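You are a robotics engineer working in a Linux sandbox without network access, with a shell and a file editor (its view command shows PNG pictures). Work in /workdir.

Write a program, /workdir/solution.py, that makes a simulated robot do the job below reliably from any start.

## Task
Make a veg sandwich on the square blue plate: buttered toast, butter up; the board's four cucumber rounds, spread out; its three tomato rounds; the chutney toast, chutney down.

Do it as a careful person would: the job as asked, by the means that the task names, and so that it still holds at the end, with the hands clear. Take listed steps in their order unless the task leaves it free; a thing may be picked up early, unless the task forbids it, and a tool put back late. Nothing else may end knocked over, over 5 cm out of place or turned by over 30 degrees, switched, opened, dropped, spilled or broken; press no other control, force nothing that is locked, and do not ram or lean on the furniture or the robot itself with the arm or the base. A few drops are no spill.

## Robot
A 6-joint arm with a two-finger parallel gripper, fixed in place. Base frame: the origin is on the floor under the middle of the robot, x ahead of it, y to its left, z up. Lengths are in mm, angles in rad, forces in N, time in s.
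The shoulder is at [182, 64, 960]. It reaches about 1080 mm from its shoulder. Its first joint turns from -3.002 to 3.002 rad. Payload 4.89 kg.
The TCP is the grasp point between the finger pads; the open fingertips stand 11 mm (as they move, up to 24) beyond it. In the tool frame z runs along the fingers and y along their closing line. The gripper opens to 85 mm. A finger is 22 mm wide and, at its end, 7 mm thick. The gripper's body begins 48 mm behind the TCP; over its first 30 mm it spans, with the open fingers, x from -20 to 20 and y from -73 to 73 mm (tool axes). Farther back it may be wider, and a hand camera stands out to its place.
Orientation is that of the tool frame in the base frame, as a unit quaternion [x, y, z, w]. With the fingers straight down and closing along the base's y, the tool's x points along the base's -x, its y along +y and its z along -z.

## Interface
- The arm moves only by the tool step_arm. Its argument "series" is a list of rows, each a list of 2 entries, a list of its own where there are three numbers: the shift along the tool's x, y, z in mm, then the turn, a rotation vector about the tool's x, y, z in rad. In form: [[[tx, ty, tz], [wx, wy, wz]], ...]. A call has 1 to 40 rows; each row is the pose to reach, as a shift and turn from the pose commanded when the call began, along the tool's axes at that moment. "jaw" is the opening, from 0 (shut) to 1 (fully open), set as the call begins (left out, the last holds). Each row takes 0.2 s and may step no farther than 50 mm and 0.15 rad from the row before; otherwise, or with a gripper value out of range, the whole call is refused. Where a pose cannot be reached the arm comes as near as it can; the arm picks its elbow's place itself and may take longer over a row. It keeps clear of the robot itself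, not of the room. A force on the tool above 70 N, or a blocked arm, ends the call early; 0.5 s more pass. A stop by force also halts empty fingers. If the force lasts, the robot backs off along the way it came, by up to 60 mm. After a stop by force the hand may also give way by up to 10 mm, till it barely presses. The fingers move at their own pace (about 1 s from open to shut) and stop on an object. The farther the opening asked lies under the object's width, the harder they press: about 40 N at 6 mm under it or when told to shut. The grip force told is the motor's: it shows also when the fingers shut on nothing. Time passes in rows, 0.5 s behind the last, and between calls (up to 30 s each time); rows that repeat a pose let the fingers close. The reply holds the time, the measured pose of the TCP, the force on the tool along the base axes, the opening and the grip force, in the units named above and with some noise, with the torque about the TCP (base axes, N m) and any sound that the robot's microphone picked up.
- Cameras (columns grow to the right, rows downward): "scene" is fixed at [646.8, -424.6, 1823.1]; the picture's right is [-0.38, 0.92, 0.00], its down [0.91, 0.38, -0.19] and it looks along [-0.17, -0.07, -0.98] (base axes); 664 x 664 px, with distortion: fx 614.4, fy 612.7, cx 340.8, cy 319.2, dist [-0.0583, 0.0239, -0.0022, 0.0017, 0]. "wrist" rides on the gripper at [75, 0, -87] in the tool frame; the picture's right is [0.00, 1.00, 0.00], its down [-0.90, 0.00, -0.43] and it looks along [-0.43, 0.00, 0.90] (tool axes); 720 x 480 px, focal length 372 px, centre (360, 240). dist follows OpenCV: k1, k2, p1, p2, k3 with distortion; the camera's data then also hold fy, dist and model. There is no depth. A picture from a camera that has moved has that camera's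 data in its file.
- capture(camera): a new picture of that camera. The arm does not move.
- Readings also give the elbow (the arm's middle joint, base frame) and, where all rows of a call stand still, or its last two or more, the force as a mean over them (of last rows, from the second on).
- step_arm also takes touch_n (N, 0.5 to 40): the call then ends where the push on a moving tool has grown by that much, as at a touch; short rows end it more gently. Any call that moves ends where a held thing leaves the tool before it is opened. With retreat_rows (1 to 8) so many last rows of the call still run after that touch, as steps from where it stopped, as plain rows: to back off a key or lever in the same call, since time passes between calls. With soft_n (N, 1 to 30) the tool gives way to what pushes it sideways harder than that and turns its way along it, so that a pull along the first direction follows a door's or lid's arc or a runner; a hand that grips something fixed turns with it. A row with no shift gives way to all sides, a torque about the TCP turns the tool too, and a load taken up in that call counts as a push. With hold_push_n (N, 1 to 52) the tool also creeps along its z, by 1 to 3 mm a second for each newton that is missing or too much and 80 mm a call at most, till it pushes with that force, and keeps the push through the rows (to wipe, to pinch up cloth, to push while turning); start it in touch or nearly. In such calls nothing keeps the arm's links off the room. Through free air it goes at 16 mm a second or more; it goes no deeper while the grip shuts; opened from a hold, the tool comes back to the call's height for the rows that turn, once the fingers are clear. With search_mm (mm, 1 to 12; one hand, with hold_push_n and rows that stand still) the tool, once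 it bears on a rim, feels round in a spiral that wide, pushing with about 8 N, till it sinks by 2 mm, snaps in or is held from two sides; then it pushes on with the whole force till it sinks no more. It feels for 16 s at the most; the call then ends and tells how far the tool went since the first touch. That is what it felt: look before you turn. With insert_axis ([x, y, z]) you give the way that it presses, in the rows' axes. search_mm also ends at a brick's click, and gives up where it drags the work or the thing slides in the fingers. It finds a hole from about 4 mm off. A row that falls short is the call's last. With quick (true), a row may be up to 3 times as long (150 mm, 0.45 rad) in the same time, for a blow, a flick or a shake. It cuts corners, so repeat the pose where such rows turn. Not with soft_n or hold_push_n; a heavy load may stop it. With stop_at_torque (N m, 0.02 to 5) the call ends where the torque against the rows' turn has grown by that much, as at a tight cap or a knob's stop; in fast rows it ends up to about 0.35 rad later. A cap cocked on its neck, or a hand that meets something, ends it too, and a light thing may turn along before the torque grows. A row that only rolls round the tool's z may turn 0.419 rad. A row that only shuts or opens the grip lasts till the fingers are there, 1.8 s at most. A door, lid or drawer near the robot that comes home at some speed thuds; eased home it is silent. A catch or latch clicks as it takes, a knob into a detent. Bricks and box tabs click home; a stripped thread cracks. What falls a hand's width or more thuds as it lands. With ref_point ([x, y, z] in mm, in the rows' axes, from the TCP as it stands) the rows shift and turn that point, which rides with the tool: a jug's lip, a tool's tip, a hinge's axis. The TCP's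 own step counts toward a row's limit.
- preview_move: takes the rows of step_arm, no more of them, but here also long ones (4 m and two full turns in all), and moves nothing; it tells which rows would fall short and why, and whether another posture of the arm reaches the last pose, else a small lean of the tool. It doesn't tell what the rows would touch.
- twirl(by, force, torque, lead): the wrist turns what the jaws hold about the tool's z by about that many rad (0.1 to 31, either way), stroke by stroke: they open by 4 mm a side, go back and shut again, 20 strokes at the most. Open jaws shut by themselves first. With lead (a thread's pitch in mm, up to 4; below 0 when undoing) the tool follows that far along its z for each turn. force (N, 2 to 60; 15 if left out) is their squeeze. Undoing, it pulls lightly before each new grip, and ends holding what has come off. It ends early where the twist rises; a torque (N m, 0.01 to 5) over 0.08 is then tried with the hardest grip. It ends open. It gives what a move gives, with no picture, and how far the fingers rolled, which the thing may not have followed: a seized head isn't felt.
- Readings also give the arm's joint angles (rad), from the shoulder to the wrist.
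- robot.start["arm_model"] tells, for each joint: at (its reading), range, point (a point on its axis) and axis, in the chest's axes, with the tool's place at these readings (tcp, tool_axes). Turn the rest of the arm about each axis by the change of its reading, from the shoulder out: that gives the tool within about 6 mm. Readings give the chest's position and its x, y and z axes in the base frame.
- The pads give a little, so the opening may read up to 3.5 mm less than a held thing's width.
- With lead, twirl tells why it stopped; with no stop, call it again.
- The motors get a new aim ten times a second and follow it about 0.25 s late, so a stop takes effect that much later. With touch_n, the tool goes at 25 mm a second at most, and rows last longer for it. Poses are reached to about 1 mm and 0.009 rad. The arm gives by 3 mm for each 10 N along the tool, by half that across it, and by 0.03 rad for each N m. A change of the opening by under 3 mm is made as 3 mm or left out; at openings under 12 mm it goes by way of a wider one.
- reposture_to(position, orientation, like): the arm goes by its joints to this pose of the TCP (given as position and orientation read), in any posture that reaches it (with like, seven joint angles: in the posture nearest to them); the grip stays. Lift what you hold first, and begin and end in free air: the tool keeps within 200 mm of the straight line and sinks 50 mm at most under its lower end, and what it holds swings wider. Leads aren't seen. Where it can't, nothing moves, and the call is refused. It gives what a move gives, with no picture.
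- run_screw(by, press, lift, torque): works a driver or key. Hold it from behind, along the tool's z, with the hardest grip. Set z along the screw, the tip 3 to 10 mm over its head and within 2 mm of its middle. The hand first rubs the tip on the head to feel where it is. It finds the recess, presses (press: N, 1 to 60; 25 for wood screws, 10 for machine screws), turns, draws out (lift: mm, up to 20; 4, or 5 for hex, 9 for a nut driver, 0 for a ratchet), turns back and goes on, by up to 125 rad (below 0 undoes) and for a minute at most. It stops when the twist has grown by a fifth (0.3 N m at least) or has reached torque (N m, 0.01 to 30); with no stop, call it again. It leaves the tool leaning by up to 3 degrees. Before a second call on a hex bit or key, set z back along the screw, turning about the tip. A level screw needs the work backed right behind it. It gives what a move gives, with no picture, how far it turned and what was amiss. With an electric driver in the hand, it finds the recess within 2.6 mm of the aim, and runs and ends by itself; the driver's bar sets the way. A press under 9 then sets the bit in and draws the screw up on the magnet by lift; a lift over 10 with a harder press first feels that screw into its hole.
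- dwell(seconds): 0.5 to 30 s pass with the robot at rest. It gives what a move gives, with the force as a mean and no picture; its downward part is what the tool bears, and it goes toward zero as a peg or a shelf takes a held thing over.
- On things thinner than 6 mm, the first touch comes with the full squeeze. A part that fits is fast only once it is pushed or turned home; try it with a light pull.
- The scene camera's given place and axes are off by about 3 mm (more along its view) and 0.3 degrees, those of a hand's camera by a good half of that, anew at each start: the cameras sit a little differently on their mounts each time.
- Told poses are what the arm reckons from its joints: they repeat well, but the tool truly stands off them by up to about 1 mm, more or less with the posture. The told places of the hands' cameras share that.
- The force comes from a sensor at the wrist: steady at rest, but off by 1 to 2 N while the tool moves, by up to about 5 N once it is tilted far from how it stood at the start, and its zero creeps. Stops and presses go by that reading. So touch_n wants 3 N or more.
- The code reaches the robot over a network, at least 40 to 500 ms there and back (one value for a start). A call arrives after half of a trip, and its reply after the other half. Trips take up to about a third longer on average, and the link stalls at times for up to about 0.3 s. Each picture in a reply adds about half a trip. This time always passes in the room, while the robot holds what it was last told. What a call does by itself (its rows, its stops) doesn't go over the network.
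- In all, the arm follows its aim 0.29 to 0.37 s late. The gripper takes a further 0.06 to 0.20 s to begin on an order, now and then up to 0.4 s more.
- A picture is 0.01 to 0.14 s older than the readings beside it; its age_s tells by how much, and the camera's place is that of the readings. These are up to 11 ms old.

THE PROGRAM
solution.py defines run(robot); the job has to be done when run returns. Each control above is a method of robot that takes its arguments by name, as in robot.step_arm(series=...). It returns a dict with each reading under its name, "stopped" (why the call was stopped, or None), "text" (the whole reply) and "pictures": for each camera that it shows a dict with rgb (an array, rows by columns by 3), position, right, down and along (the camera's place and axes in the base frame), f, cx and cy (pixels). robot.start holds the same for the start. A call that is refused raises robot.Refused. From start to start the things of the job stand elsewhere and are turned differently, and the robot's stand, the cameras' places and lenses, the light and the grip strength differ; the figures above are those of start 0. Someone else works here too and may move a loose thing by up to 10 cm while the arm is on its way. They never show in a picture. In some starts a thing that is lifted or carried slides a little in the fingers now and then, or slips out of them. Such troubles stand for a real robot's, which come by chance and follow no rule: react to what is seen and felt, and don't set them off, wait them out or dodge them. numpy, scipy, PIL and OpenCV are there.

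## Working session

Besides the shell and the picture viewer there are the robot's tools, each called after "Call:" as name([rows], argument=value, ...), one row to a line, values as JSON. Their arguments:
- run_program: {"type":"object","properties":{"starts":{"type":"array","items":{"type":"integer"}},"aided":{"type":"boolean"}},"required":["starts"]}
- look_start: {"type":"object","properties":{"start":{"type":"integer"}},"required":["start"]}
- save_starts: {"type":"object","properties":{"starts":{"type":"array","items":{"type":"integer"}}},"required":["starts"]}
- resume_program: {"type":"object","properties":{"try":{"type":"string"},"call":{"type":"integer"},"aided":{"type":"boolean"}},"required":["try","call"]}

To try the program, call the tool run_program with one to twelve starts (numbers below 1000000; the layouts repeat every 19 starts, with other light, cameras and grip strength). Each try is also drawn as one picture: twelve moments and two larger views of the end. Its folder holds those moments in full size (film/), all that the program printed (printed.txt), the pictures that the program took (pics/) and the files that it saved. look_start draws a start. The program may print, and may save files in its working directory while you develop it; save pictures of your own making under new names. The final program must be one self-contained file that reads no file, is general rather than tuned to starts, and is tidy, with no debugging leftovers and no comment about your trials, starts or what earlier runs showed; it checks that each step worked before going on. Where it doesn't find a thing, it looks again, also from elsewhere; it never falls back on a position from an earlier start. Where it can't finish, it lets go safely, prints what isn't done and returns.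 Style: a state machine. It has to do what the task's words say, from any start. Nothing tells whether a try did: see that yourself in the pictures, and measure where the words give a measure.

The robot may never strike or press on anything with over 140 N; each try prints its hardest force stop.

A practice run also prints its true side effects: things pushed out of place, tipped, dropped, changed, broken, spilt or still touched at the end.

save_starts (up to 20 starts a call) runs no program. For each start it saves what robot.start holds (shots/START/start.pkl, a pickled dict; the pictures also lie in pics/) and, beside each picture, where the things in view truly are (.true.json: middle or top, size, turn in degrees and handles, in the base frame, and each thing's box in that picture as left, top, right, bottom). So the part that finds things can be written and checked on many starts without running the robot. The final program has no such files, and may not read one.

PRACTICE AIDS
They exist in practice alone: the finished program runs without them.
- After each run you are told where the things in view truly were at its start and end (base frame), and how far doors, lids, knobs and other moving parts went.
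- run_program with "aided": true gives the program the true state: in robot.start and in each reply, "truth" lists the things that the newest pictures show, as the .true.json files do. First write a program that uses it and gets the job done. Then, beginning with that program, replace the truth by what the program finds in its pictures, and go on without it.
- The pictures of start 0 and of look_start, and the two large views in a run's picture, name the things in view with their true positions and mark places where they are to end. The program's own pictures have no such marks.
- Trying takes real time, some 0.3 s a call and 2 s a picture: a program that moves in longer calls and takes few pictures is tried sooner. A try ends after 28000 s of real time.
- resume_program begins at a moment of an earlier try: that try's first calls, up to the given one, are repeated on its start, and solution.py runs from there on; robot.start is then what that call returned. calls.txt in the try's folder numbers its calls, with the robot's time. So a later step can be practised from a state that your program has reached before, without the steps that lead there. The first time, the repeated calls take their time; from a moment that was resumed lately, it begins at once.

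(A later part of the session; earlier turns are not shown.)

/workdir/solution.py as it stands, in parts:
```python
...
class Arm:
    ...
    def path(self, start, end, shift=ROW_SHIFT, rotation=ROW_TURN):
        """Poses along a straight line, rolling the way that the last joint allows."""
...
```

View /tmp/v38.png

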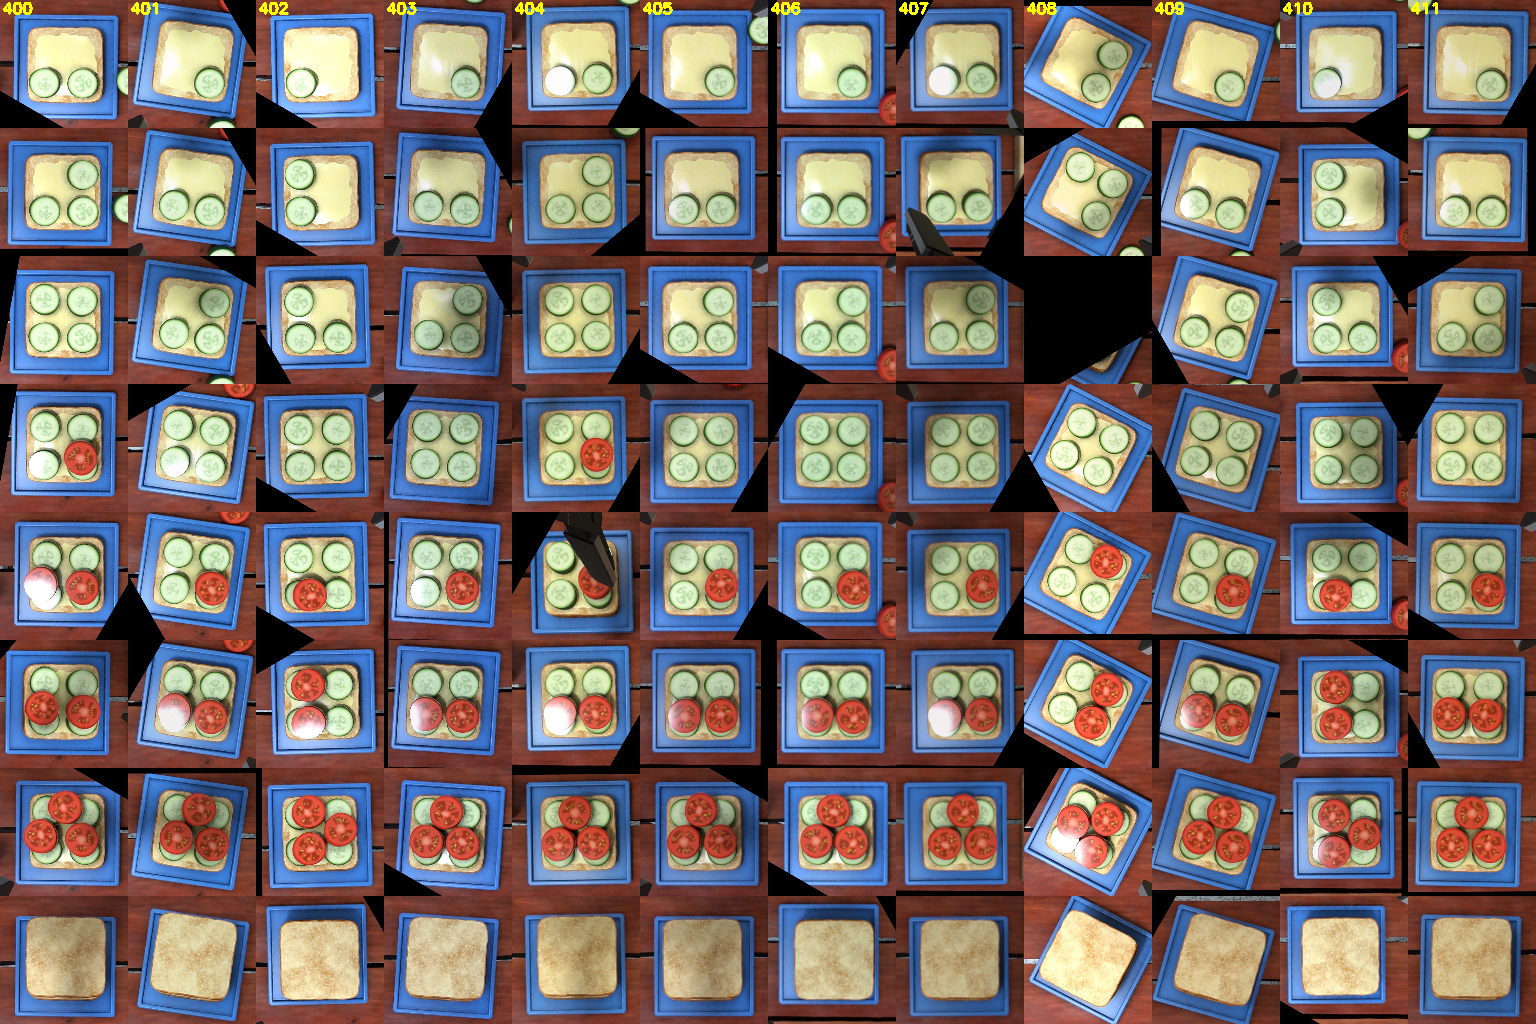

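```bash
cd /workdir && md5sum solution.py runs/038_start400/solution.py && ls runs | tail -15 && cat dev/verify.py && ls runs/038_start400 && ls runs/038_start400/pics | wc -l && cat runs/038_start400/calls.txt | wc -l
```

```text
08f383257031375fb700c83ce92bcdb9  solution.py
08f383257031375fb700c83ce92bcdb9  runs/038_start400/solution.py
037_start327
037_start337
037_start356
038_start400
038_start401
038_start402
038_start403
038_start404
038_start405
038_start406
038_start407
038_start408
038_start409
038_start410
038_start411
"""Per try: four cucumbers, three tomatoes, last picture; plus how often it surveyed and pinched (dev only)."""
import sys, json, glob, os, cv2, numpy as np
def meta(p): return {k:np.array(v) for k,v in json.load(open(p[:-4]+'.json')).items()}
def crop(path,c,z,half=85,px=128):
    m=meta(path); g=np.linspace(-half,half,px); X,Y=np.meshgrid(c[0]+g,c[1]-g)
    P=np.stack([X,Y,np.full_like(X,z)],-1)-m['position']; d=P@m['along']
    return cv2.remap(cv2.imread(path),(m['cx']+m['f']*(P@m['right'])/d).astype('f4'),(m['cy']+m['f']*(P@m['down'])/d).astype('f4'),cv2.INTER_LINEAR)
cols=[]; run=sys.argv[1]
for arg in sys.argv[3:]:
    s,x,y=arg.split(','); c=np.array([float(x),float(y),780.]); d=f'runs/{run}_start{s}'
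    pics=sorted(glob.glob(d+'/pics/*_wrist.png')); pairs=[]
    for a,b in zip(pics,pics[1:]):
        A,B=meta(a),meta(b); base=np.linalg.norm(A['position']-B['position'])
        if A['along']@B['along']>0.9995 and A['right']@B['right']>0.9995 and 120<base<140:
            ray=(A['position']+B['position'])/2-c
            if abs(np.linalg.norm(ray)-232)<22 and np.linalg.norm(ray[:2])<115 and ray[2]>195: pairs.append(b)
    print(s,'round checks',len(pairs),'scene pictures',len(glob.glob(d+'/pics/*_scene.png')))
    tiles=[crop(p,c,786) for p in ([pairs[0]]*7+pairs)[-7:]]+[crop(pics[-1],c,800)]
    cv2.putText(tiles[0],s,(2,13),0,0.5,(0,255,255),2); cols.append(np.vstack(tiles))
cv2.imwrite(sys.argv[2],np.hstack(cols))
calls.txt
film
film.png
pics
printed.txt
solution.py
154
488
```

Call:
run_program(starts=[412,413,414,415,416,417,418,419,420,421,422,432])

```text
start 412: the program ran to its end; ended at 722 s after 496 calls; force stops 0; side effects: none; picture: runs/039_start412/film.png
truly, at the start (base frame, mm): buttered toast middle [636.0, 508.0, 816.0], turned 9.0 degrees; cucumber round middle [42.0, 467.0, 775.0], turned 162.0 degrees; cucumber round middle [245.0, 589.0, 775.0], turned -156.0 degrees; cucumber round middle [220.0, 515.0, 775.0], turned -110.0 degrees; cucumber round middle [338.0, 462.0, 763.0], turned 12.0 degrees; tomato round middle [108.0, 551.0, 776.0], turned 153.0 degrees; tomato round middle [8.0, 618.0, 775.0], turned -83.0 degrees; tomato round middle [241.0, 432.0, 764.0], turned -5.0 degrees; chutney toast middle [627.0, 563.0, 816.0], turned 9.0 degrees; square blue plate middle [430.0, 547.0, 764.0], turned 3.0 degrees; pale wooden board middle [155.0, 545.0, 766.0], turned 0.0 degrees; toast rack middle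 [632.0, 535.0, 784.0], turned 9.0 degrees
truly, at the end (base frame, mm): buttered toast middle [427.0, 548.0, 771.0], turned -177.0 degrees; chutney toast middle [427.0, 549.0, 799.0], turned 3.0 degrees; square blue plate middle [430.0, 547.0, 764.0], turned 3.0 degrees; block of soft butter middle [311.0, 765.0, 777.0]; bread slice middle [518.0, 788.0, 786.0]; steel butter dish middle [310.0, 765.0, 767.0], turned 180.0 degrees; bread slice middle [520.0, 791.0, 773.0]; plate of spare bread middle [520.0, 790.0, 769.0], turned -140.0 degrees; toast rack middle [632.0, 535.0, 784.0], turned 9.0 degrees; pale wooden board middle [155.0, 545.0, 766.0], turned 0.0 degrees; steel bowl of green chutney middle [150.0, 722.0, 782.0], turned 180.0 degrees; steel chutney spoon middle [671.0, 788.0, 766.0], turned -96.0 degrees; cucumber slice middle [479.0, 1001.0, 766.0], turned 66.0 degrees

start 413: the program ran to its end; ended at 901 s after 614 calls; force stops 0; side effects: none; picture: runs/039_start413/film.png
truly, at the start (base frame, mm): buttered toast middle [282.0, -482.0, 816.0], turned 177.0 degrees; cucumber round middle [694.0, -452.0, 771.0], turned -134.0 degrees; cucumber round middle [846.0, -493.0, 773.0], turned 27.0 degrees; cucumber round middle [465.0, -453.0, 764.0], turned -34.0 degrees; cucumber round middle [559.0, -602.0, 775.0], turned 13.0 degrees; tomato round middle [808.0, -610.0, 776.0], turned 115.0 degrees; tomato round middle [573.0, -485.0, 776.0], turned -110.0 degrees; tomato round middle [658.0, -573.0, 776.0], turned -87.0 degrees; chutney toast middle [280.0, -538.0, 816.0], turned 177.0 degrees; square blue plate middle [454.0, -511.0, 769.0], turned -97.0 degrees
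truly, at the end (base frame, mm): buttered toast middle [447.0, -552.0, 771.0], turned -7.0 degrees; chutney toast middle [446.0, -551.0, 799.0], turned 173.0 degrees; square blue plate middle [449.0, -552.0, 764.0], turned -97.0 degrees; block of soft butter middle [539.0, -765.0, 777.0]; steel butter dish middle [540.0, -765.0, 767.0], turned 0.0 degrees; pale wooden board middle [695.0, -545.0, 766.0], turned 180.0 degrees; toast rack middle [281.0, -510.0, 784.0], turned 177.0 degrees; bread slice middle [332.0, -788.0, 786.0]; steel bowl of green chutney middle [700.0, -722.0, 782.0], turned 0.0 degrees; bread slice middle [330.0, -791.0, 773.0]; plate of spare bread middle [330.0, -790.0, 769.0], turned 40.0 degrees; steel chutney spoon middle [179.0, -788.0, 766.0], turned 84.0 degrees

start 414: the program ran to its end; ended at 550 s after 482 calls; force stops 0; side effects: none; picture: runs/039_start414/film.png
truly, at the start (base frame, mm): buttered toast middle [153.0, -400.0, 816.0], turned -179.0 degrees; cucumber round middle [428.0, -507.0, 769.0], turned 45.0 degrees; cucumber round middle [544.0, -340.0, 763.0], turned 20.0 degrees; cucumber round middle [376.0, -360.0, 768.0], turned 6.0 degrees; cucumber round middle [462.0, -385.0, 775.0], turned -27.0 degrees; tomato round middle [739.0, -501.0, 776.0], turned 19.0 degrees; tomato round middle [641.0, -451.0, 776.0], turned 93.0 degrees; tomato round middle [660.0, -366.0, 776.0], turned 87.0 degrees; chutney toast middle [154.0, -456.0, 816.0], turned -179.0 degrees; square blue plate middle [340.0, -455.0, 764.0], turned 180.0 degrees; toast rack middle [154.0, -428.0, 784.0], turned -179.0 degrees; steel chutney spoon middle [79.0, -688.0, 766.0], turned 84.0 degrees; bread slice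 middle [232.0, -688.0, 786.0]; bread slice middle [230.0, -691.0, 773.0]; plate of spare bread middle [230.0, -690.0, 769.0], turned 40.0 degrees
truly, at the end (base frame, mm): buttered toast middle [340.0, -458.0, 771.0], turned -90.0 degrees; chutney toast middle [341.0, -456.0, 799.0], turned 90.0 degrees; square blue plate middle [340.0, -455.0, 764.0], turned 180.0 degrees; toast rack middle [154.0, -428.0, 784.0], turned -179.0 degrees; bread slice middle [232.0, -688.0, 786.0]; bread slice middle [230.0, -691.0, 773.0]; plate of spare bread middle [230.0, -690.0, 769.0], turned 40.0 degrees; steel chutney spoon middle [79.0, -688.0, 766.0], turned 84.0 degrees; block of soft butter middle [439.0, -665.0, 777.0]; steel butter dish middle [440.0, -665.0, 767.0], turned 0.0 degrees; pale wooden board middle [595.0, -445.0, 766.0], turned -180.0 degrees

start 415: the program ran to its end; ended at 574 s after 458 calls; force stops 0; side effects: none; picture: runs/039_start415/film.png
truly, at the start (base frame, mm): buttered toast middle [142.0, -502.0, 816.0], turned 174.0 degrees; cucumber round middle [744.0, -436.0, 763.0], turned 113.0 degrees; cucumber round middle [742.0, -507.0, 775.0], turned -128.0 degrees; cucumber round middle [660.0, -432.0, 763.0], turned 67.0 degrees; cucumber round middle [589.0, -482.0, 775.0], turned 7.0 degrees; tomato round middle [442.0, -579.0, 773.0], turned -88.0 degrees; tomato round middle [363.0, -419.0, 764.0], turned 15.0 degrees; tomato round middle [668.0, -524.0, 776.0], turned 134.0 degrees; chutney toast middle [136.0, -558.0, 816.0], turned 174.0 degrees; square blue plate middle [326.0, -553.0, 764.0], turned 90.0 degrees; toast rack middle [139.0, -530.0, 784.0], turned 174.0 degrees; steel chutney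 spoon middle [79.0, -788.0, 766.0], turned 84.0 degrees; bread slice middle [232.0, -788.0, 786.0]; bread slice middle [230.0, -791.0, 773.0]; plate of spare bread middle [230.0, -790.0, 769.0], turned 40.0 degrees
truly, at the end (base frame, mm): buttered toast middle [330.0, -554.0, 771.0], turned 0.0 degrees; chutney toast middle [330.0, -551.0, 799.0], turned 91.0 degrees; square blue plate middle [327.0, -553.0, 764.0], turned 90.0 degrees; toast rack middle [139.0, -530.0, 784.0], turned 174.0 degrees; bread slice middle [232.0, -788.0, 786.0]; bread slice middle [230.0, -791.0, 773.0]; plate of spare bread middle [230.0, -790.0, 769.0], turned 40.0 degrees; steel chutney spoon middle [79.0, -788.0, 766.0], turned 84.0 degrees; block of soft butter middle [439.0, -765.0, 777.0]; steel butter dish middle [440.0, -765.0, 767.0], turned 0.0 degrees; pale wooden board middle [595.0, -545.0, 766.0], turned -180.0 degrees

start 416: the program ran to its end; ended at 802 s after 556 calls; force stops 0; side effects: none; picture: runs/039_start416/film.png
truly, at the start (base frame, mm): buttered toast middle [251.0, -459.0, 816.0], turned 153.0 degrees; cucumber round middle [825.0, -426.0, 775.0], turned 20.0 degrees; cucumber round middle [570.0, -447.0, 775.0], turned -179.0 degrees; cucumber round middle [387.0, -389.0, 769.0], turned 2.0 degrees; cucumber round middle [645.0, -439.0, 775.0], turned -123.0 degrees; tomato round middle [807.0, -547.0, 776.0], turned 59.0 degrees; tomato round middle [725.0, -566.0, 776.0], turned -127.0 degrees; tomato round middle [547.0, -516.0, 775.0], turned -138.0 degrees; chutney toast middle [225.0, -509.0, 816.0], turned 153.0 degrees; square blue plate middle [418.0, -474.0, 764.0], turned 27.0 degrees; toast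 rack middle [238.0, -484.0, 784.0], turned 153.0 degrees
truly, at the end (base frame, mm): buttered toast middle [417.0, -476.0, 771.0], turned -63.0 degrees; chutney toast middle [417.0, -474.0, 799.0], turned 108.0 degrees; square blue plate middle [419.0, -475.0, 764.0], turned 27.0 degrees; toast rack middle [238.0, -484.0, 784.0], turned 153.0 degrees; bread slice middle [332.0, -738.0, 786.0]; bread slice middle [330.0, -741.0, 773.0]; plate of spare bread middle [330.0, -740.0, 769.0], turned 40.0 degrees; steel chutney spoon middle [179.0, -738.0, 766.0], turned 84.0 degrees; block of soft butter middle [539.0, -715.0, 777.0]; steel butter dish middle [540.0, -715.0, 767.0], turned 0.0 degrees; pale wooden board middle [695.0, -495.0, 766.0], turned -180.0 degrees

start 417: the program ran to its end; ended at 545 s after 478 calls; force stops 0; side effects: none; picture: runs/039_start417/film.png
truly, at the start (base frame, mm): buttered toast middle [167.0, -555.0, 816.0], turned -172.0 degrees; cucumber round middle [720.0, -534.0, 775.0], turned 20.0 degrees; cucumber round middle [468.0, -488.0, 763.0], turned -149.0 degrees; cucumber round middle [651.0, -493.0, 763.0], turned 20.0 degrees; cucumber round middle [532.0, -558.0, 775.0], turned 49.0 degrees; tomato round middle [421.0, -674.0, 764.0], turned 76.0 degrees; tomato round middle [642.0, -569.0, 776.0], turned 13.0 degrees; tomato round middle [794.0, -539.0, 774.0], turned -134.0 degrees; chutney toast middle [175.0, -611.0, 816.0], turned -172.0 degrees; square blue plate middle [350.0, -558.0, 764.0], turned -96.0 degrees; toast rack middle [171.0, -583.0, 784.0], turned -172.0 degrees; bread slice middle [282.0, -838.0, 786.0]; bread slice middle [280.0, -841.0, 773.0]; plate of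 spare bread middle [280.0, -840.0, 769.0], turned 40.0 degrees; steel chutney spoon middle [129.0, -838.0, 766.0], turned 84.0 degrees; block of soft butter middle [489.0, -815.0, 777.0]
truly, at the end (base frame, mm): buttered toast middle [354.0, -557.0, 771.0], turned -5.0 degrees; chutney toast middle [353.0, -557.0, 799.0], turned -95.0 degrees; square blue plate middle [350.0, -558.0, 764.0], turned -96.0 degrees; pale wooden board middle [645.0, -595.0, 766.0], turned -180.0 degrees; toast rack middle [171.0, -583.0, 784.0], turned -172.0 degrees; block of soft butter middle [489.0, -815.0, 777.0]; steel butter dish middle [490.0, -815.0, 767.0], turned 0.0 degrees; steel bowl of green chutney middle [650.0, -772.0, 782.0], turned 0.0 degrees; bread slice middle [282.0, -838.0, 786.0]; bread slice middle [280.0, -841.0, 773.0]; plate of spare bread middle [280.0, -840.0, 769.0], turned 40.0 degrees

start 418: the program ran to its end; ended at 640 s after 515 calls; force stops 0; side effects: none; picture: runs/039_start418/film.png
truly, at the start (base frame, mm): buttered toast middle [231.0, -554.0, 816.0], turned -174.0 degrees; cucumber round middle [874.0, -503.0, 763.0], turned 37.0 degrees; cucumber round middle [570.0, -659.0, 775.0], turned 8.0 degrees; cucumber round middle [590.0, -513.0, 775.0], turned -154.0 degrees; cucumber round middle [535.0, -586.0, 774.0], turned 45.0 degrees; tomato round middle [835.0, -681.0, 773.0], turned -154.0 degrees; tomato round middle [695.0, -632.0, 776.0], turned -84.0 degrees; tomato round middle [505.0, -504.0, 769.0], turned 113.0 degrees; chutney toast middle [236.0, -610.0, 816.0], turned -174.0 degrees; square blue plate middle [444.0, -601.0, 764.0], turned -174.0 degrees; toast rack middle [233.0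, -582.0, 784.0], turned -174.0 degrees; steel chutney spoon middle [179.0, -838.0, 766.0], turned 84.0 degrees
truly, at the end (base frame, mm): buttered toast middle [445.0, -600.0, 771.0], turned 6.0 degrees; chutney toast middle [447.0, -600.0, 799.0], turned -175.0 degrees; square blue plate middle [444.0, -601.0, 764.0], turned -174.0 degrees; toast rack middle [233.0, -582.0, 784.0], turned -174.0 degrees; bread slice middle [332.0, -838.0, 786.0]; bread slice middle [330.0, -841.0, 773.0]; plate of spare bread middle [330.0, -840.0, 769.0], turned 40.0 degrees; block of soft butter middle [539.0, -815.0, 777.0]; steel butter dish middle [540.0, -815.0, 767.0], turned 0.0 degrees; steel chutney spoon middle [179.0, -838.0, 766.0], turned 84.0 degrees; pale wooden board middle [695.0, -595.0, 766.0], turned -180.0 degrees; steel bowl of green chutney middle [700.0, -772.0, 782.0], turned 0.0 degrees; cucumber slice middle [371.0, -1051.0, 766.0], turned -114.0 degrees

start 419: the program ran to its end; ended at 670 s after 575 calls; force stops 0; side effects: none; picture: runs/039_start419/film.png
truly, at the start (base frame, mm): buttered toast middle [333.0, -634.0, 816.0], turned -178.0 degrees; cucumber round middle [772.0, -556.0, 775.0], turned -111.0 degrees; cucumber round middle [592.0, -663.0, 774.0], turned 89.0 degrees; cucumber round middle [511.0, -555.0, 769.0], turned -122.0 degrees; cucumber round middle [620.0, -547.0, 773.0], turned 96.0 degrees; tomato round middle [823.0, -721.0, 774.0], turned 20.0 degrees; tomato round middle [753.0, -672.0, 776.0], turned -85.0 degrees; tomato round middle [686.0, -635.0, 776.0], turned 175.0 degrees; chutney toast middle [335.0, -690.0, 816.0], turned -178.0 degrees; square blue plate middle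 [499.0, -641.0, 764.0], turned 179.0 degrees
truly, at the end (base frame, mm): chutney toast middle [501.0, -642.0, 799.0], turned 179.0 degrees; square blue plate middle [499.0, -641.0, 764.0], turned 179.0 degrees; pale wooden board middle [754.0, -635.0, 766.0], turned 179.0 degrees; block of soft butter middle [589.0, -865.0, 777.0]; steel butter dish middle [590.0, -865.0, 767.0], turned 0.0 degrees; toast rack middle [334.0, -662.0, 784.0], turned -178.0 degrees; steel bowl of green chutney middle [750.0, -822.0, 782.0], turned 0.0 degrees; bread slice middle [382.0, -888.0, 786.0]; bread slice middle [380.0, -891.0, 773.0]; plate of spare bread middle [380.0, -890.0, 769.0], turned 40.0 degrees; steel chutney spoon middle [229.0, -888.0, 766.0], turned 84.0 degrees; brass bowl middle [973.0, -700.0, 780.0], turned 180.0 degrees

start 420: the program ran to its end; ended at 592 s after 539 calls; force stops 0; side effects: none; picture: runs/039_start420/film.png
truly, at the start (base frame, mm): buttered toast middle [146.0, -524.0, 816.0], turned 161.0 degrees; cucumber round middle [739.0, -468.0, 775.0], turned 122.0 degrees; cucumber round middle [500.0, -493.0, 775.0], turned 114.0 degrees; cucumber round middle [640.0, -437.0, 763.0], turned 149.0 degrees; cucumber round middle [381.0, -627.0, 769.0], turned -11.0 degrees; tomato round middle [726.0, -599.0, 776.0], turned 92.0 degrees; tomato round middle [529.0, -626.0, 775.0], turned 172.0 degrees; tomato round middle [400.0, -438.0, 764.0], turned 171.0 degrees; chutney toast middle [128.0, -577.0, 816.0], turned 161.0 degrees; square blue plate middle [337.0, -529.0, 764.0], turned 172.0 degrees
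truly, at the end (base frame, mm): buttered toast middle [338.0, -530.0, 771.0], turned -8.0 degrees; chutney toast middle [340.0, -529.0, 799.0], turned 172.0 degrees; square blue plate middle [337.0, -529.0, 764.0], turned 172.0 degrees; block of soft butter middle [439.0, -765.0, 777.0]; steel butter dish middle [440.0, -765.0, 767.0], turned 0.0 degrees; pale wooden board middle [601.0, -541.0, 766.0], turned -179.0 degrees; bread slice middle [232.0, -788.0, 786.0]; toast rack middle [137.0, -550.0, 784.0], turned 161.0 degrees; steel bowl of green chutney middle [600.0, -722.0, 782.0], turned 0.0 degrees; bread slice middle [230.0, -791.0, 773.0]; plate of spare bread middle [230.0, -790.0, 769.0], turned 40.0 degrees; steel chutney spoon middle [79.0, -788.0, 766.0], turned 84.0 degrees

start 421: the program ran to its end; ended at 635 s after 552 calls; force stops 0; side effects: none; picture: runs/039_start421/film.png
truly, at the start (base frame, mm): buttered toast middle [118.0, -464.0, 816.0], turned 176.0 degrees; cucumber round middle [729.0, -430.0, 775.0], turned -128.0 degrees; cucumber round middle [542.0, -550.0, 775.0], turned 63.0 degrees; cucumber round middle [537.0, -431.0, 775.0], turned 10.0 degrees; cucumber round middle [446.0, -458.0, 774.0], turned 171.0 degrees; tomato round middle [642.0, -534.0, 776.0], turned 163.0 degrees; tomato round middle [418.0, -545.0, 764.0], turned 170.0 degrees; tomato round middle [736.0, -574.0, 776.0], turned 88.0 degrees; chutney toast middle [114.0, -520.0, 816.0], turned 176.0 degrees; square blue plate middle [296.0, -468.0, 764.0], turned 2.0 degrees; steel chutney spoon middle [79.0, -738.0, 766.0], turned 84.0 degrees; boiled potato slice middle [-8.0, -964.0, 767.0], turned 123.0 degrees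; boiled potato slice middle [52.0, -948.0, 767.0], turned 83.0 degrees; boiled potato slice middle [61.0, -954.0, 774.0], turned 75.0 degrees; onion slice middle [-6.0, -1038.0, 767.0], turned -136.0 degrees; onion slice middle [46.0, -1010.0, 768.0], turned 37.0 degrees
truly, at the end (base frame, mm): buttered toast middle [295.0, -466.0, 771.0], turned -88.0 degrees; chutney toast middle [294.0, -468.0, 799.0], turned 92.0 degrees; square blue plate middle [296.0, -468.0, 764.0], turned 2.0 degrees; toast rack middle [116.0, -492.0, 784.0], turned 176.0 degrees; bread slice middle [232.0, -738.0, 786.0]; bread slice middle [230.0, -741.0, 773.0]; steel chutney spoon middle [79.0, -738.0, 766.0], turned 84.0 degrees; plate of spare bread middle [230.0, -740.0, 769.0], turned 40.0 degrees; block of soft butter middle [439.0, -715.0, 777.0]; steel butter dish middle [440.0, -715.0, 767.0], turned 0.0 degrees

start 422: the program ran to its end; ended at 1016 s after 619 calls; force stops 0; side effects: none; picture: runs/039_start422/film.png
truly, at the start (base frame, mm): buttered toast middle [230.0, -463.0, 816.0], turned 179.0 degrees; cucumber round middle [886.0, -371.0, 763.0], turned 71.0 degrees; cucumber round middle [705.0, -530.0, 775.0], turned 68.0 degrees; cucumber round middle [517.0, -556.0, 763.0], turned -54.0 degrees; cucumber round middle [440.0, -396.0, 764.0], turned -133.0 degrees; tomato round middle [836.0, -558.0, 776.0], turned -75.0 degrees; tomato round middle [705.0, -368.0, 764.0], turned 127.0 degrees; tomato round middle [547.0, -472.0, 775.0], turned -42.0 degrees; chutney toast middle [229.0, -519.0, 816.0], turned 179.0 degrees; square blue plate middle [409.0, -467.0, 769.0], turned 86.0 degrees
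truly, at the end (base frame, mm): buttered toast middle [403.0, -497.0, 771.0], turned -4.0 degrees; chutney toast middle [403.0, -497.0, 799.0], turned 176.0 degrees; square blue plate middle [406.0, -497.0, 764.0], turned 86.0 degrees; toast rack middle [230.0, -491.0, 784.0], turned 179.0 degrees; bread slice middle [332.0, -738.0, 786.0]; bread slice middle [330.0, -741.0, 773.0]; plate of spare bread middle [330.0, -740.0, 769.0], turned 40.0 degrees; steel chutney spoon middle [179.0, -738.0, 766.0], turned 84.0 degrees; block of soft butter middle [539.0, -715.0, 777.0]; steel butter dish middle [540.0, -715.0, 767.0], turned 0.0 degrees; pale wooden board middle [695.0, -495.0, 766.0], turned 180.0 degrees

start 432: the program ran to its end; ended at 701 s after 542 calls; force stops 0; side effects: none; picture: runs/039_start432/film.png
truly, at the start (base frame, mm): buttered toast middle [282.0, -482.0, 816.0], turned 177.0 degrees; cucumber round middle [694.0, -452.0, 771.0], turned -134.0 degrees; cucumber round middle [846.0, -493.0, 773.0], turned 27.0 degrees; cucumber round middle [559.0, -602.0, 775.0], turned 13.0 degrees; tomato round middle [808.0, -610.0, 776.0], turned 115.0 degrees; tomato round middle [573.0, -485.0, 776.0], turned -110.0 degrees; tomato round middle [658.0, -573.0, 776.0], turned -87.0 degrees; chutney toast middle [280.0, -538.0, 816.0], turned 177.0 degrees; square blue plate middle [454.0, -511.0, 769.0], turned -97.0 degrees; toast rack middle [281.0, -510.0, 784.0], turned 177.0 degrees; steel chutney spoon middle [179.0, -788.0, 766.0], turned 84.0 degrees
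truly, at the end (base frame, mm): buttered toast middle [451.0, -554.0, 771.0], turned -6.0 degrees; chutney toast middle [452.0, -554.0, 799.0], turned 174.0 degrees; square blue plate middle [450.0, -552.0, 764.0], turned -96.0 degrees; toast rack middle [281.0, -510.0, 784.0], turned 177.0 degrees; bread slice middle [332.0, -788.0, 786.0]; bread slice middle [330.0, -791.0, 773.0]; plate of spare bread middle [330.0, -790.0, 769.0], turned 40.0 degrees; block of soft butter middle [539.0, -765.0, 777.0]; steel butter dish middle [540.0, -765.0, 767.0], turned 0.0 degrees; steel chutney spoon middle [179.0, -788.0, 766.0], turned 84.0 degrees; pale wooden board middle [695.0, -545.0, 766.0], turned -180.0 degrees; steel bowl of green chutney middle [700.0, -722.0, 782.0], turned 0.0 degrees; cucumber slice middle [371.0, -1001.0, 766.0], turned -114.0 degrees
```

```bash
cd /workdir && for s in 412 413 414 415 416 417 418 419 420 421 422 432; do echo "$s: [$(cat runs/039_start$s/printed.txt)]"; done; python dev/verify.py 039 /tmp/v39.png 412,430,547 413,449,-552 414,340,-455 415,327,-553 416,419,-475 417,350,-558 418,444,-601 419,499,-641 420,337,-529 421,296,-468 422,406,-497 432,450,-552
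```

```text
412: []
413: []
414: []
415: []
416: []
417: []
418: []
419: []
420: []
421: []
422: []
432: []
412 round checks 7 scene pictures 3
413 round checks 9 scene pictures 4
414 round checks 8 scene pictures 3
415 round checks 8 scene pictures 3
416 round checks 7 scene pictures 3
417 round checks 7 scene pictures 3
418 round checks 7 scene pictures 3
419 round checks 8 scene pictures 4
420 round checks 9 scene pictures 3
421 round checks 7 scene pictures 4
422 round checks 9 scene pictures 4
432 round checks 7 scene pictures 4
```

View /tmp/v39.png

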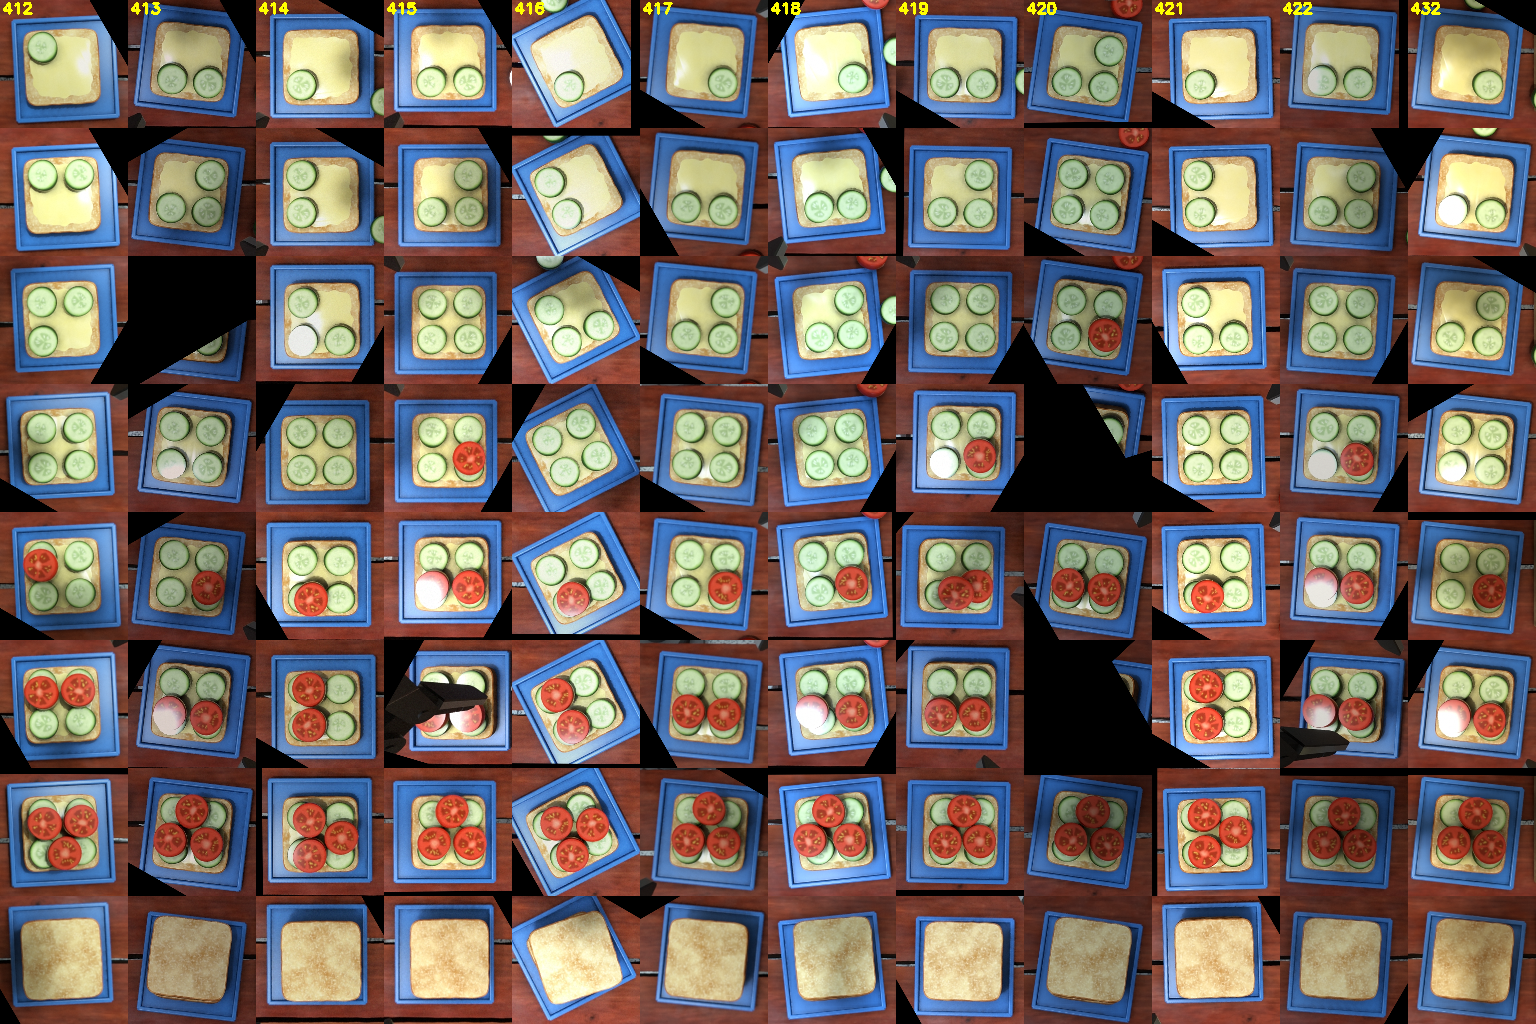

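```bash
cd /workdir && head -5 runs/039_start419/calls.txt; for d in 038_start400 039_start419 039_start421; do echo == $d; ls runs/$d/pics/*_scene.png; done; grep -il "left the\|leaves\|slip\|thud" runs/038_*/calls.txt runs/039_*/calls.txt; grep -n "def \|^class " solution.py | sed -n 1,200p
```

```text
1 0.1 s preview_move
2 0.2 s preview_move
3 0.3 s capture
4 0.5 s preview_move
5 3.1 s step_arm
== 038_start400
runs/038_start400/pics/000_scene.png
runs/038_start400/pics/003_scene.png
runs/038_start400/pics/010_scene.png
runs/038_start400/pics/426_scene.png
== 039_start419
runs/039_start419/pics/000_scene.png
runs/039_start419/pics/003_scene.png
runs/039_start419/pics/009_scene.png
runs/039_start419/pics/462_scene.png
== 039_start421
runs/039_start421/pics/000_scene.png
runs/039_start421/pics/003_scene.png
runs/039_start421/pics/022_scene.png
runs/039_start421/pics/104_scene.png
29:class Trouble(Exception):
35:def unit(v):
40:def heading(angle):
45:def bearing(v):
49:def level(v):
53:def apart(a, b):
57:def wrap(angle, period=2 * np.pi):
61:def angle_between(a, b):
65:def turn(axis, angle):
69:def axes_from(z, y):
76:def tip_reach(gap):
81:def hand_points(gap):
93:class Kinematics:
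98:    def __init__(self, start):
103:        def across(v):
114:    def solve(self, p, z):
133:    def roll(self, p, R):
139:    def rolled(self, p, z, roll):
146:    def reaches(self, p, R, spare=6.0):
153:    def wrist_points(self, p, R):
162:class Arm:
167:    def __init__(self, robot):
175:    def read(self, reply):
183:    def path(self, start, end, shift=ROW_SHIFT, rotation=ROW_TURN):
197:    def route(self, poses, **steps):
201:    def rows(self, poses):
210:    def first_short(self, poses):
215:    def allows(self, poses):
221:    def swung(self, angle):
225:    def learn_swing(self):
234:    def follow(self, poses, gap=None, touch=None):
246:    def through(self, poses, gap=None, touch=None, **steps):
249:    def move(self, p, R=None, **how):
252:    def set_gap(self, gap):
256:    def feel(self, limit):
267:    def holds(self):
270:    def pinch(self, widest, narrowest, force):
289:    def picture(self, camera="wrist"):
299:class View:
302:    def __init__(self, picture):
312:    def hide(self, points, margin=4):
318:    def colours(self, points):
324:    def grain(self, point):
328:    def project(self, points):
339:    def rays(self, pixels):
344:    def on_plane(self, pixels, height):
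349:def hide_hand(view, p, R, gap):
363:class Kind:
388:class Slab:
397:    def normal(self):
401:    def middle(self):
405:    def tilt(self):
409:    def lowest(self):
413:    def outside(self, points):
420:def yawed(angle):
424:def levelled(slab):
428:def outline(kind):
444:def edge_offsets(view, kind, points, across, reach):
462:def fit(views, guess, reach, shift=(20, 20, 20), tilt=0.0, spin=0.5, in_sight=0.6):
500:def match_faces(views, guess, radius):
509:    def pose(x):
512:    def pattern(view, points, blur):
518:    def misfit(x, blur):
532:def fit_round(views, guess):
551:def fit_held(view, held, p, R, gap):
555:    def attempt(middle, swivel):
570:def ramp(value, low, high):
574:def ratios(colour):
580:def plate_blue(colour):
585:def pale_wood(colour):
590:def table_brown(colour):
595:def crust_orange(colour):
600:def cucumber_green(colour):
606:def tomato_red(colour):
610:class Chart:
613:    def __init__(self, middle, reach, cell):
618:    def index(self, points):
623:    def paint(self, views, height, measure):
632:    def stencil(self, slab, inner, outer):
639:    def peaks(self, score, apart, least):
649:def find_boxes(views, kind, measure, middle, reach, height, least=0.3):
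667:def find_rounds(views, kind, middle, reach, height):
691:def find_fallen(views, kind, floor, laid):
693:    def new(found, known):
711:def sight_plate(view):
725:def face_signs(view, points):
733:def upright_signs(views, crust):
743:def lying_signs(views, toast):
758:class Relief:
761:    def __init__(self, chart, height, margin):
766:    def at(self, points):
769:    def clearance(self, p, R, points):
775:class Room:
778:    def __init__(self, plate):
783:    def things(self):
786:    def map_clutter(self, views):
799:    def near_known(self, chart):
803:    def on_toast(self, piece, margin=0.0):
806:    def heights(self, chart, without=()):
820:    def relief(self, middle, reach, cell, margin, without=()):
824:    def rough_relief(self):
827:    def laying_reliefs(self):
830:    def rested(self, piece):
837:    def place_rack(self):
845:    def move_plate(self, plate):
858:def leaning(leans, ways=12):
864:def orientations(directions, count):
868:def rolling(arm, p, R):
872:def first_allowed(arm, cost, p, R):
885:def finger_points(narrow, wide):
895:def plan_look(arm, room, target, distance, baseline, facing, across=None, unlike=None):
917:def approach_places(p, R):
923:def plan_grip(arm, room, piece, tried):
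962:def plan_release(arm, room, held, spot):
984:def plan_drag(arm, room, allowed):
992:    def tipped(angle, shift):
1013:def toast_points():
1019:def toast_in_hand(up):
1025:def plan_laying(spot, forward, up, slopes):
1027:    def sloping(slope):
1040:def laying_clearance(arm, reliefs, poses):
1060:class State(Enum):
1077:class Hold:
1085:    def points(self):
1090:class Approach:
1098:def lies_on(piece, spot):
1104:class Sandwich:
1109:    def __init__(self, robot):
1117:    def run(self):
1135:    def done(self):
1139:    def step(self):
1142:    def laid(self, kind):
1145:    def wanted(self, kind):
1148:    def forward(self, approach=None):
1154:    def laying(self, name, up, approach=None):
1159:    def floor(self, step):
1166:    def free_spot(self, kind):
1177:    def travel(self, p, R, gap=None, via=()):
1182:        def raised(place, axes, height):
1197:    def go(self, poses, **how):
1202:    def look(self, target, distance, baseline, again=0, **how):
1213:    def measure_plate(self, views):
1223:    def track_plate(self, views, in_sight=0.6):
1235:    def let_go(self):
1250:    def withdraw(self):
1260:    def find_plate(self):
1273:    def survey(self):
1295:    def find_rack(self, views):
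1308:    def list_toasts(self, views, middle):
1318:    def list_rounds(self, views):
1337:    def fallen(self, kind):
1346:    def calibrate(self):
1365:    def feel_plate(self):
1381:    def choose(self):
1390:    def free_plate(self):
1415:    def recover(self):
1423:    def take_toast(self):
1440:    def find_toast(self, name):
1455:    def choose_laying(self, name, p, spread):
1475:    def lay_toast(self):
1500:    def record_laid(self, slab, check):
1504:    def check_toast(self):
1521:    def take_round(self):
1555:    def measure_round(self, guess):
1578:    def lay_round(self):
1603:    def check_round(self):
1619:def run(robot):
```

```bash
cd /workdir && cat > dev/strip.py <<'EOF'
"""Contact sheet of a try's wrist pictures between two call numbers (dev only)."""
import sys, glob, os, cv2, numpy as np
rows=[]
for arg in sys.argv[2:]:
    d,a,b=arg.split(','); ps=[p for p in sorted(glob.glob(f'runs/{d}/pics/*_wrist.png')) if int(a)<=int(os.path.basename(p)[:3])<=int(b)]
    print(d,[os.path.basename(p)[:3] for p in ps])
    if len(ps)>14: ps=[ps[i] for i in np.linspace(0,len(ps)-1,14).astype(int)]
    ts=[]
    for p in ps:
        t=cv2.resize(cv2.imread(p),(225,150),interpolation=cv2.INTER_AREA); cv2.putText(t,d[-3:]+':'+os.path.basename(p)[:3],(2,13),0,0.45,(0,255,255),1); ts.append(t)
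    ts+= [np.zeros((150,225,3),'u1')]*(14-len(ts))
    rows+= [np.hstack(ts[:7]),np.hstack(ts[7:])]
cv2.imwrite(sys.argv[1],np.vstack(rows))
EOF
python dev/strip.py /tmp/s.png 038_start400,385,445 039_start419,420,480 039_start421,70,125; sed -n 1521,1620p solution.py
```

```text
038_start400 ['407', '415', '417', '423', '425', '429', '431', '434', '436', '439', '441', '445']
039_start419 ['451', '459', '461', '465', '467', '470', '472', '475', '477', '480']
039_start421 ['084', '100', '103', '107', '109', '113', '115', '118', '121', '124']
    def take_round(self):
        arm, room = self.arm, self.room
        choices = [piece for piece in room.loose if piece.kind.name == self.step]
        if not choices:
            raise Trouble(f"a {self.step} is not to be seen")
        piece = self.measure_round(max(choices, key=lambda piece: piece.score + room.on_toast(piece)))
        kind = piece.kind
        will_do = len(self.troubles) > 3 and room.on_toast(piece, 10) and (kind is TOMATO or piece.tilt < 0.1)
        if will_do or lies_on(piece, self.free_spot(kind)):
            room.stack.append(room.loose.pop())
            return State.CHOOSE
        for _ in range(3):
            p, R, gap = plan_grip(arm, room, piece, self.tried_grips)
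            near, above = approach_places(p, R)
            self.travel(above, R, gap=gap, via=[(near, R)])
            seen = fit([arm.picture()], piece, 6.0, (6, 6, 0), in_sight=0.4)
            if seen.score < 0.25:
                raise Trouble(f"a {kind.name} is not where it was seen")
            if apart(seen.top, piece.top) < 2.5:
                break
            piece.top = seen.top
            self.go([(above, R)])
        self.tried_grips.append(R[:, 1])
        if arm.move(p, R, shift=2.5, touch=3.5):
            if np.linalg.norm(arm.p - p) > 3:
                raise Trouble(f"the fingers met something on their way to a {kind.name}")
            arm.move(arm.p - 1.2 * R[:, 2], R)
        if not arm.pinch(kind.width + 1.6, kind.width - 4.5, kind.squeeze):
            raise Trouble(f"the fingers did not find a {kind.name}")
        self.hold = Hold(Slab(kind, (piece.top - arm.p) @ arm.R * [1, 0, 1], arm.R.T @ piece.R), arm.p, arm.R)
        room.loose = [other for other in room.loose if other is not piece]
        self.go([(above, R)], shift=10)
        return State.LAY_ROUND

    def measure_round(self, guess):
        """Looks closely at a round, from other sides too if need be, and at what lies next to it."""
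        room, views, piece = self.room, [], replace(guess, score=0.0)
        for again in range(3):
            pair = self.look(guess.top, 185, 130, again)
            views += pair
            near = [other for other in find_rounds(views, guess.kind, guess.top, 60, guess.top[2]) if other.score > 0.25
                    and all(apart(other.top, slab.top) > 14 for slab in self.laid(guess.kind))]
            found = fit_round(pair, min(near or [guess], key=lambda other: apart(other.top, guess.top)))
            piece = max(piece, found, key=lambda slab: slab.score)
            if piece.score > 0.5 or (piece.score < 0.3 and not near):
                break
        if piece.score < 0.35:
            self.mistaken.append(guess)
            raise Trouble(f"a {guess.kind.name} is not where it was seen")
        others = [other for other in room.loose if other is not guess and apart(other.top, piece.top) > 14]
        for index, other in enumerate(others):
            if apart(other.top, piece.top) < 75:
                others[index] = max(fit_round(pair, other), replace(other, score=0.45), key=lambda slab: slab.score)
        room.board = fit(views, room.board, 4.0, (3, 3, 0), spin=0.01)
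        room.loose = others + [room.rested(piece)]
        return room.loose[-1]

    def lay_round(self):
        arm, room, hold = self.arm, self.room, self.hold
        kind = hold.slab.kind
        p, R = plan_release(arm, room, hold.slab, self.free_spot(kind))
        for _ in range(3):
            self.travel(p + 40 * UP, R)
            view = arm.picture()
            seen = fit_held(view, hold.slab, arm.p, arm.R, arm.gap)
            if seen.score < 0.6 and not arm.holds():
                raise Trouble(f"a {kind.name} slipped out of the fingers")
            if seen.score > 0.35:
                hold.slab = replace(seen, top=seen.top * [1, 0, 1])
            view.hide(arm.p + (seen.top + outline(kind)[0] * 1.1 @ seen.R[:, :2].T) @ arm.R.T)
            self.track_plate([view], in_sight=0.25)
            spot = self.free_spot(kind)
            p, R = plan_release(arm, room, hold.slab, spot)
            if apart(p, arm.p) < 10:
                break
        self.go([(p + 25 * UP, R), (p + 8 * UP, R)], shift=15)
        arm.move(p, R, shift=2.5, touch=3)
        arm.set_gap(arm.gap + 6)
        self.record_laid(Slab(kind, spot + UP * kind.thick), State.CHECK_ROUND)
        self.go([(arm.p + 30 * UP, R)], shift=15)
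        return State.CHECK_ROUND

    def check_round(self):
        room = self.room
        views = self.look(self.floor(self.step), 230, 130)
        self.track_plate(views)
        expected = room.stack.pop()
        self.unchecked, self.tried_grips = None, []
        found = fit_round(views, expected)
        if found.score < 0.6:
            flat = fit(views, expected, 5.0, (5, 5, 1.5))
            found = max(found, replace(flat, score=0.75 * flat.score), key=lambda slab: slab.score)
        if not lies_on(found, expected.top - UP * expected.kind.thick):
            raise Trouble(f"a {expected.kind.name} did not come to lie where it should")
        room.stack.append(room.rested(found))
        return State.CHOOSE


def run(robot):
    Sandwich(robot).run()
```

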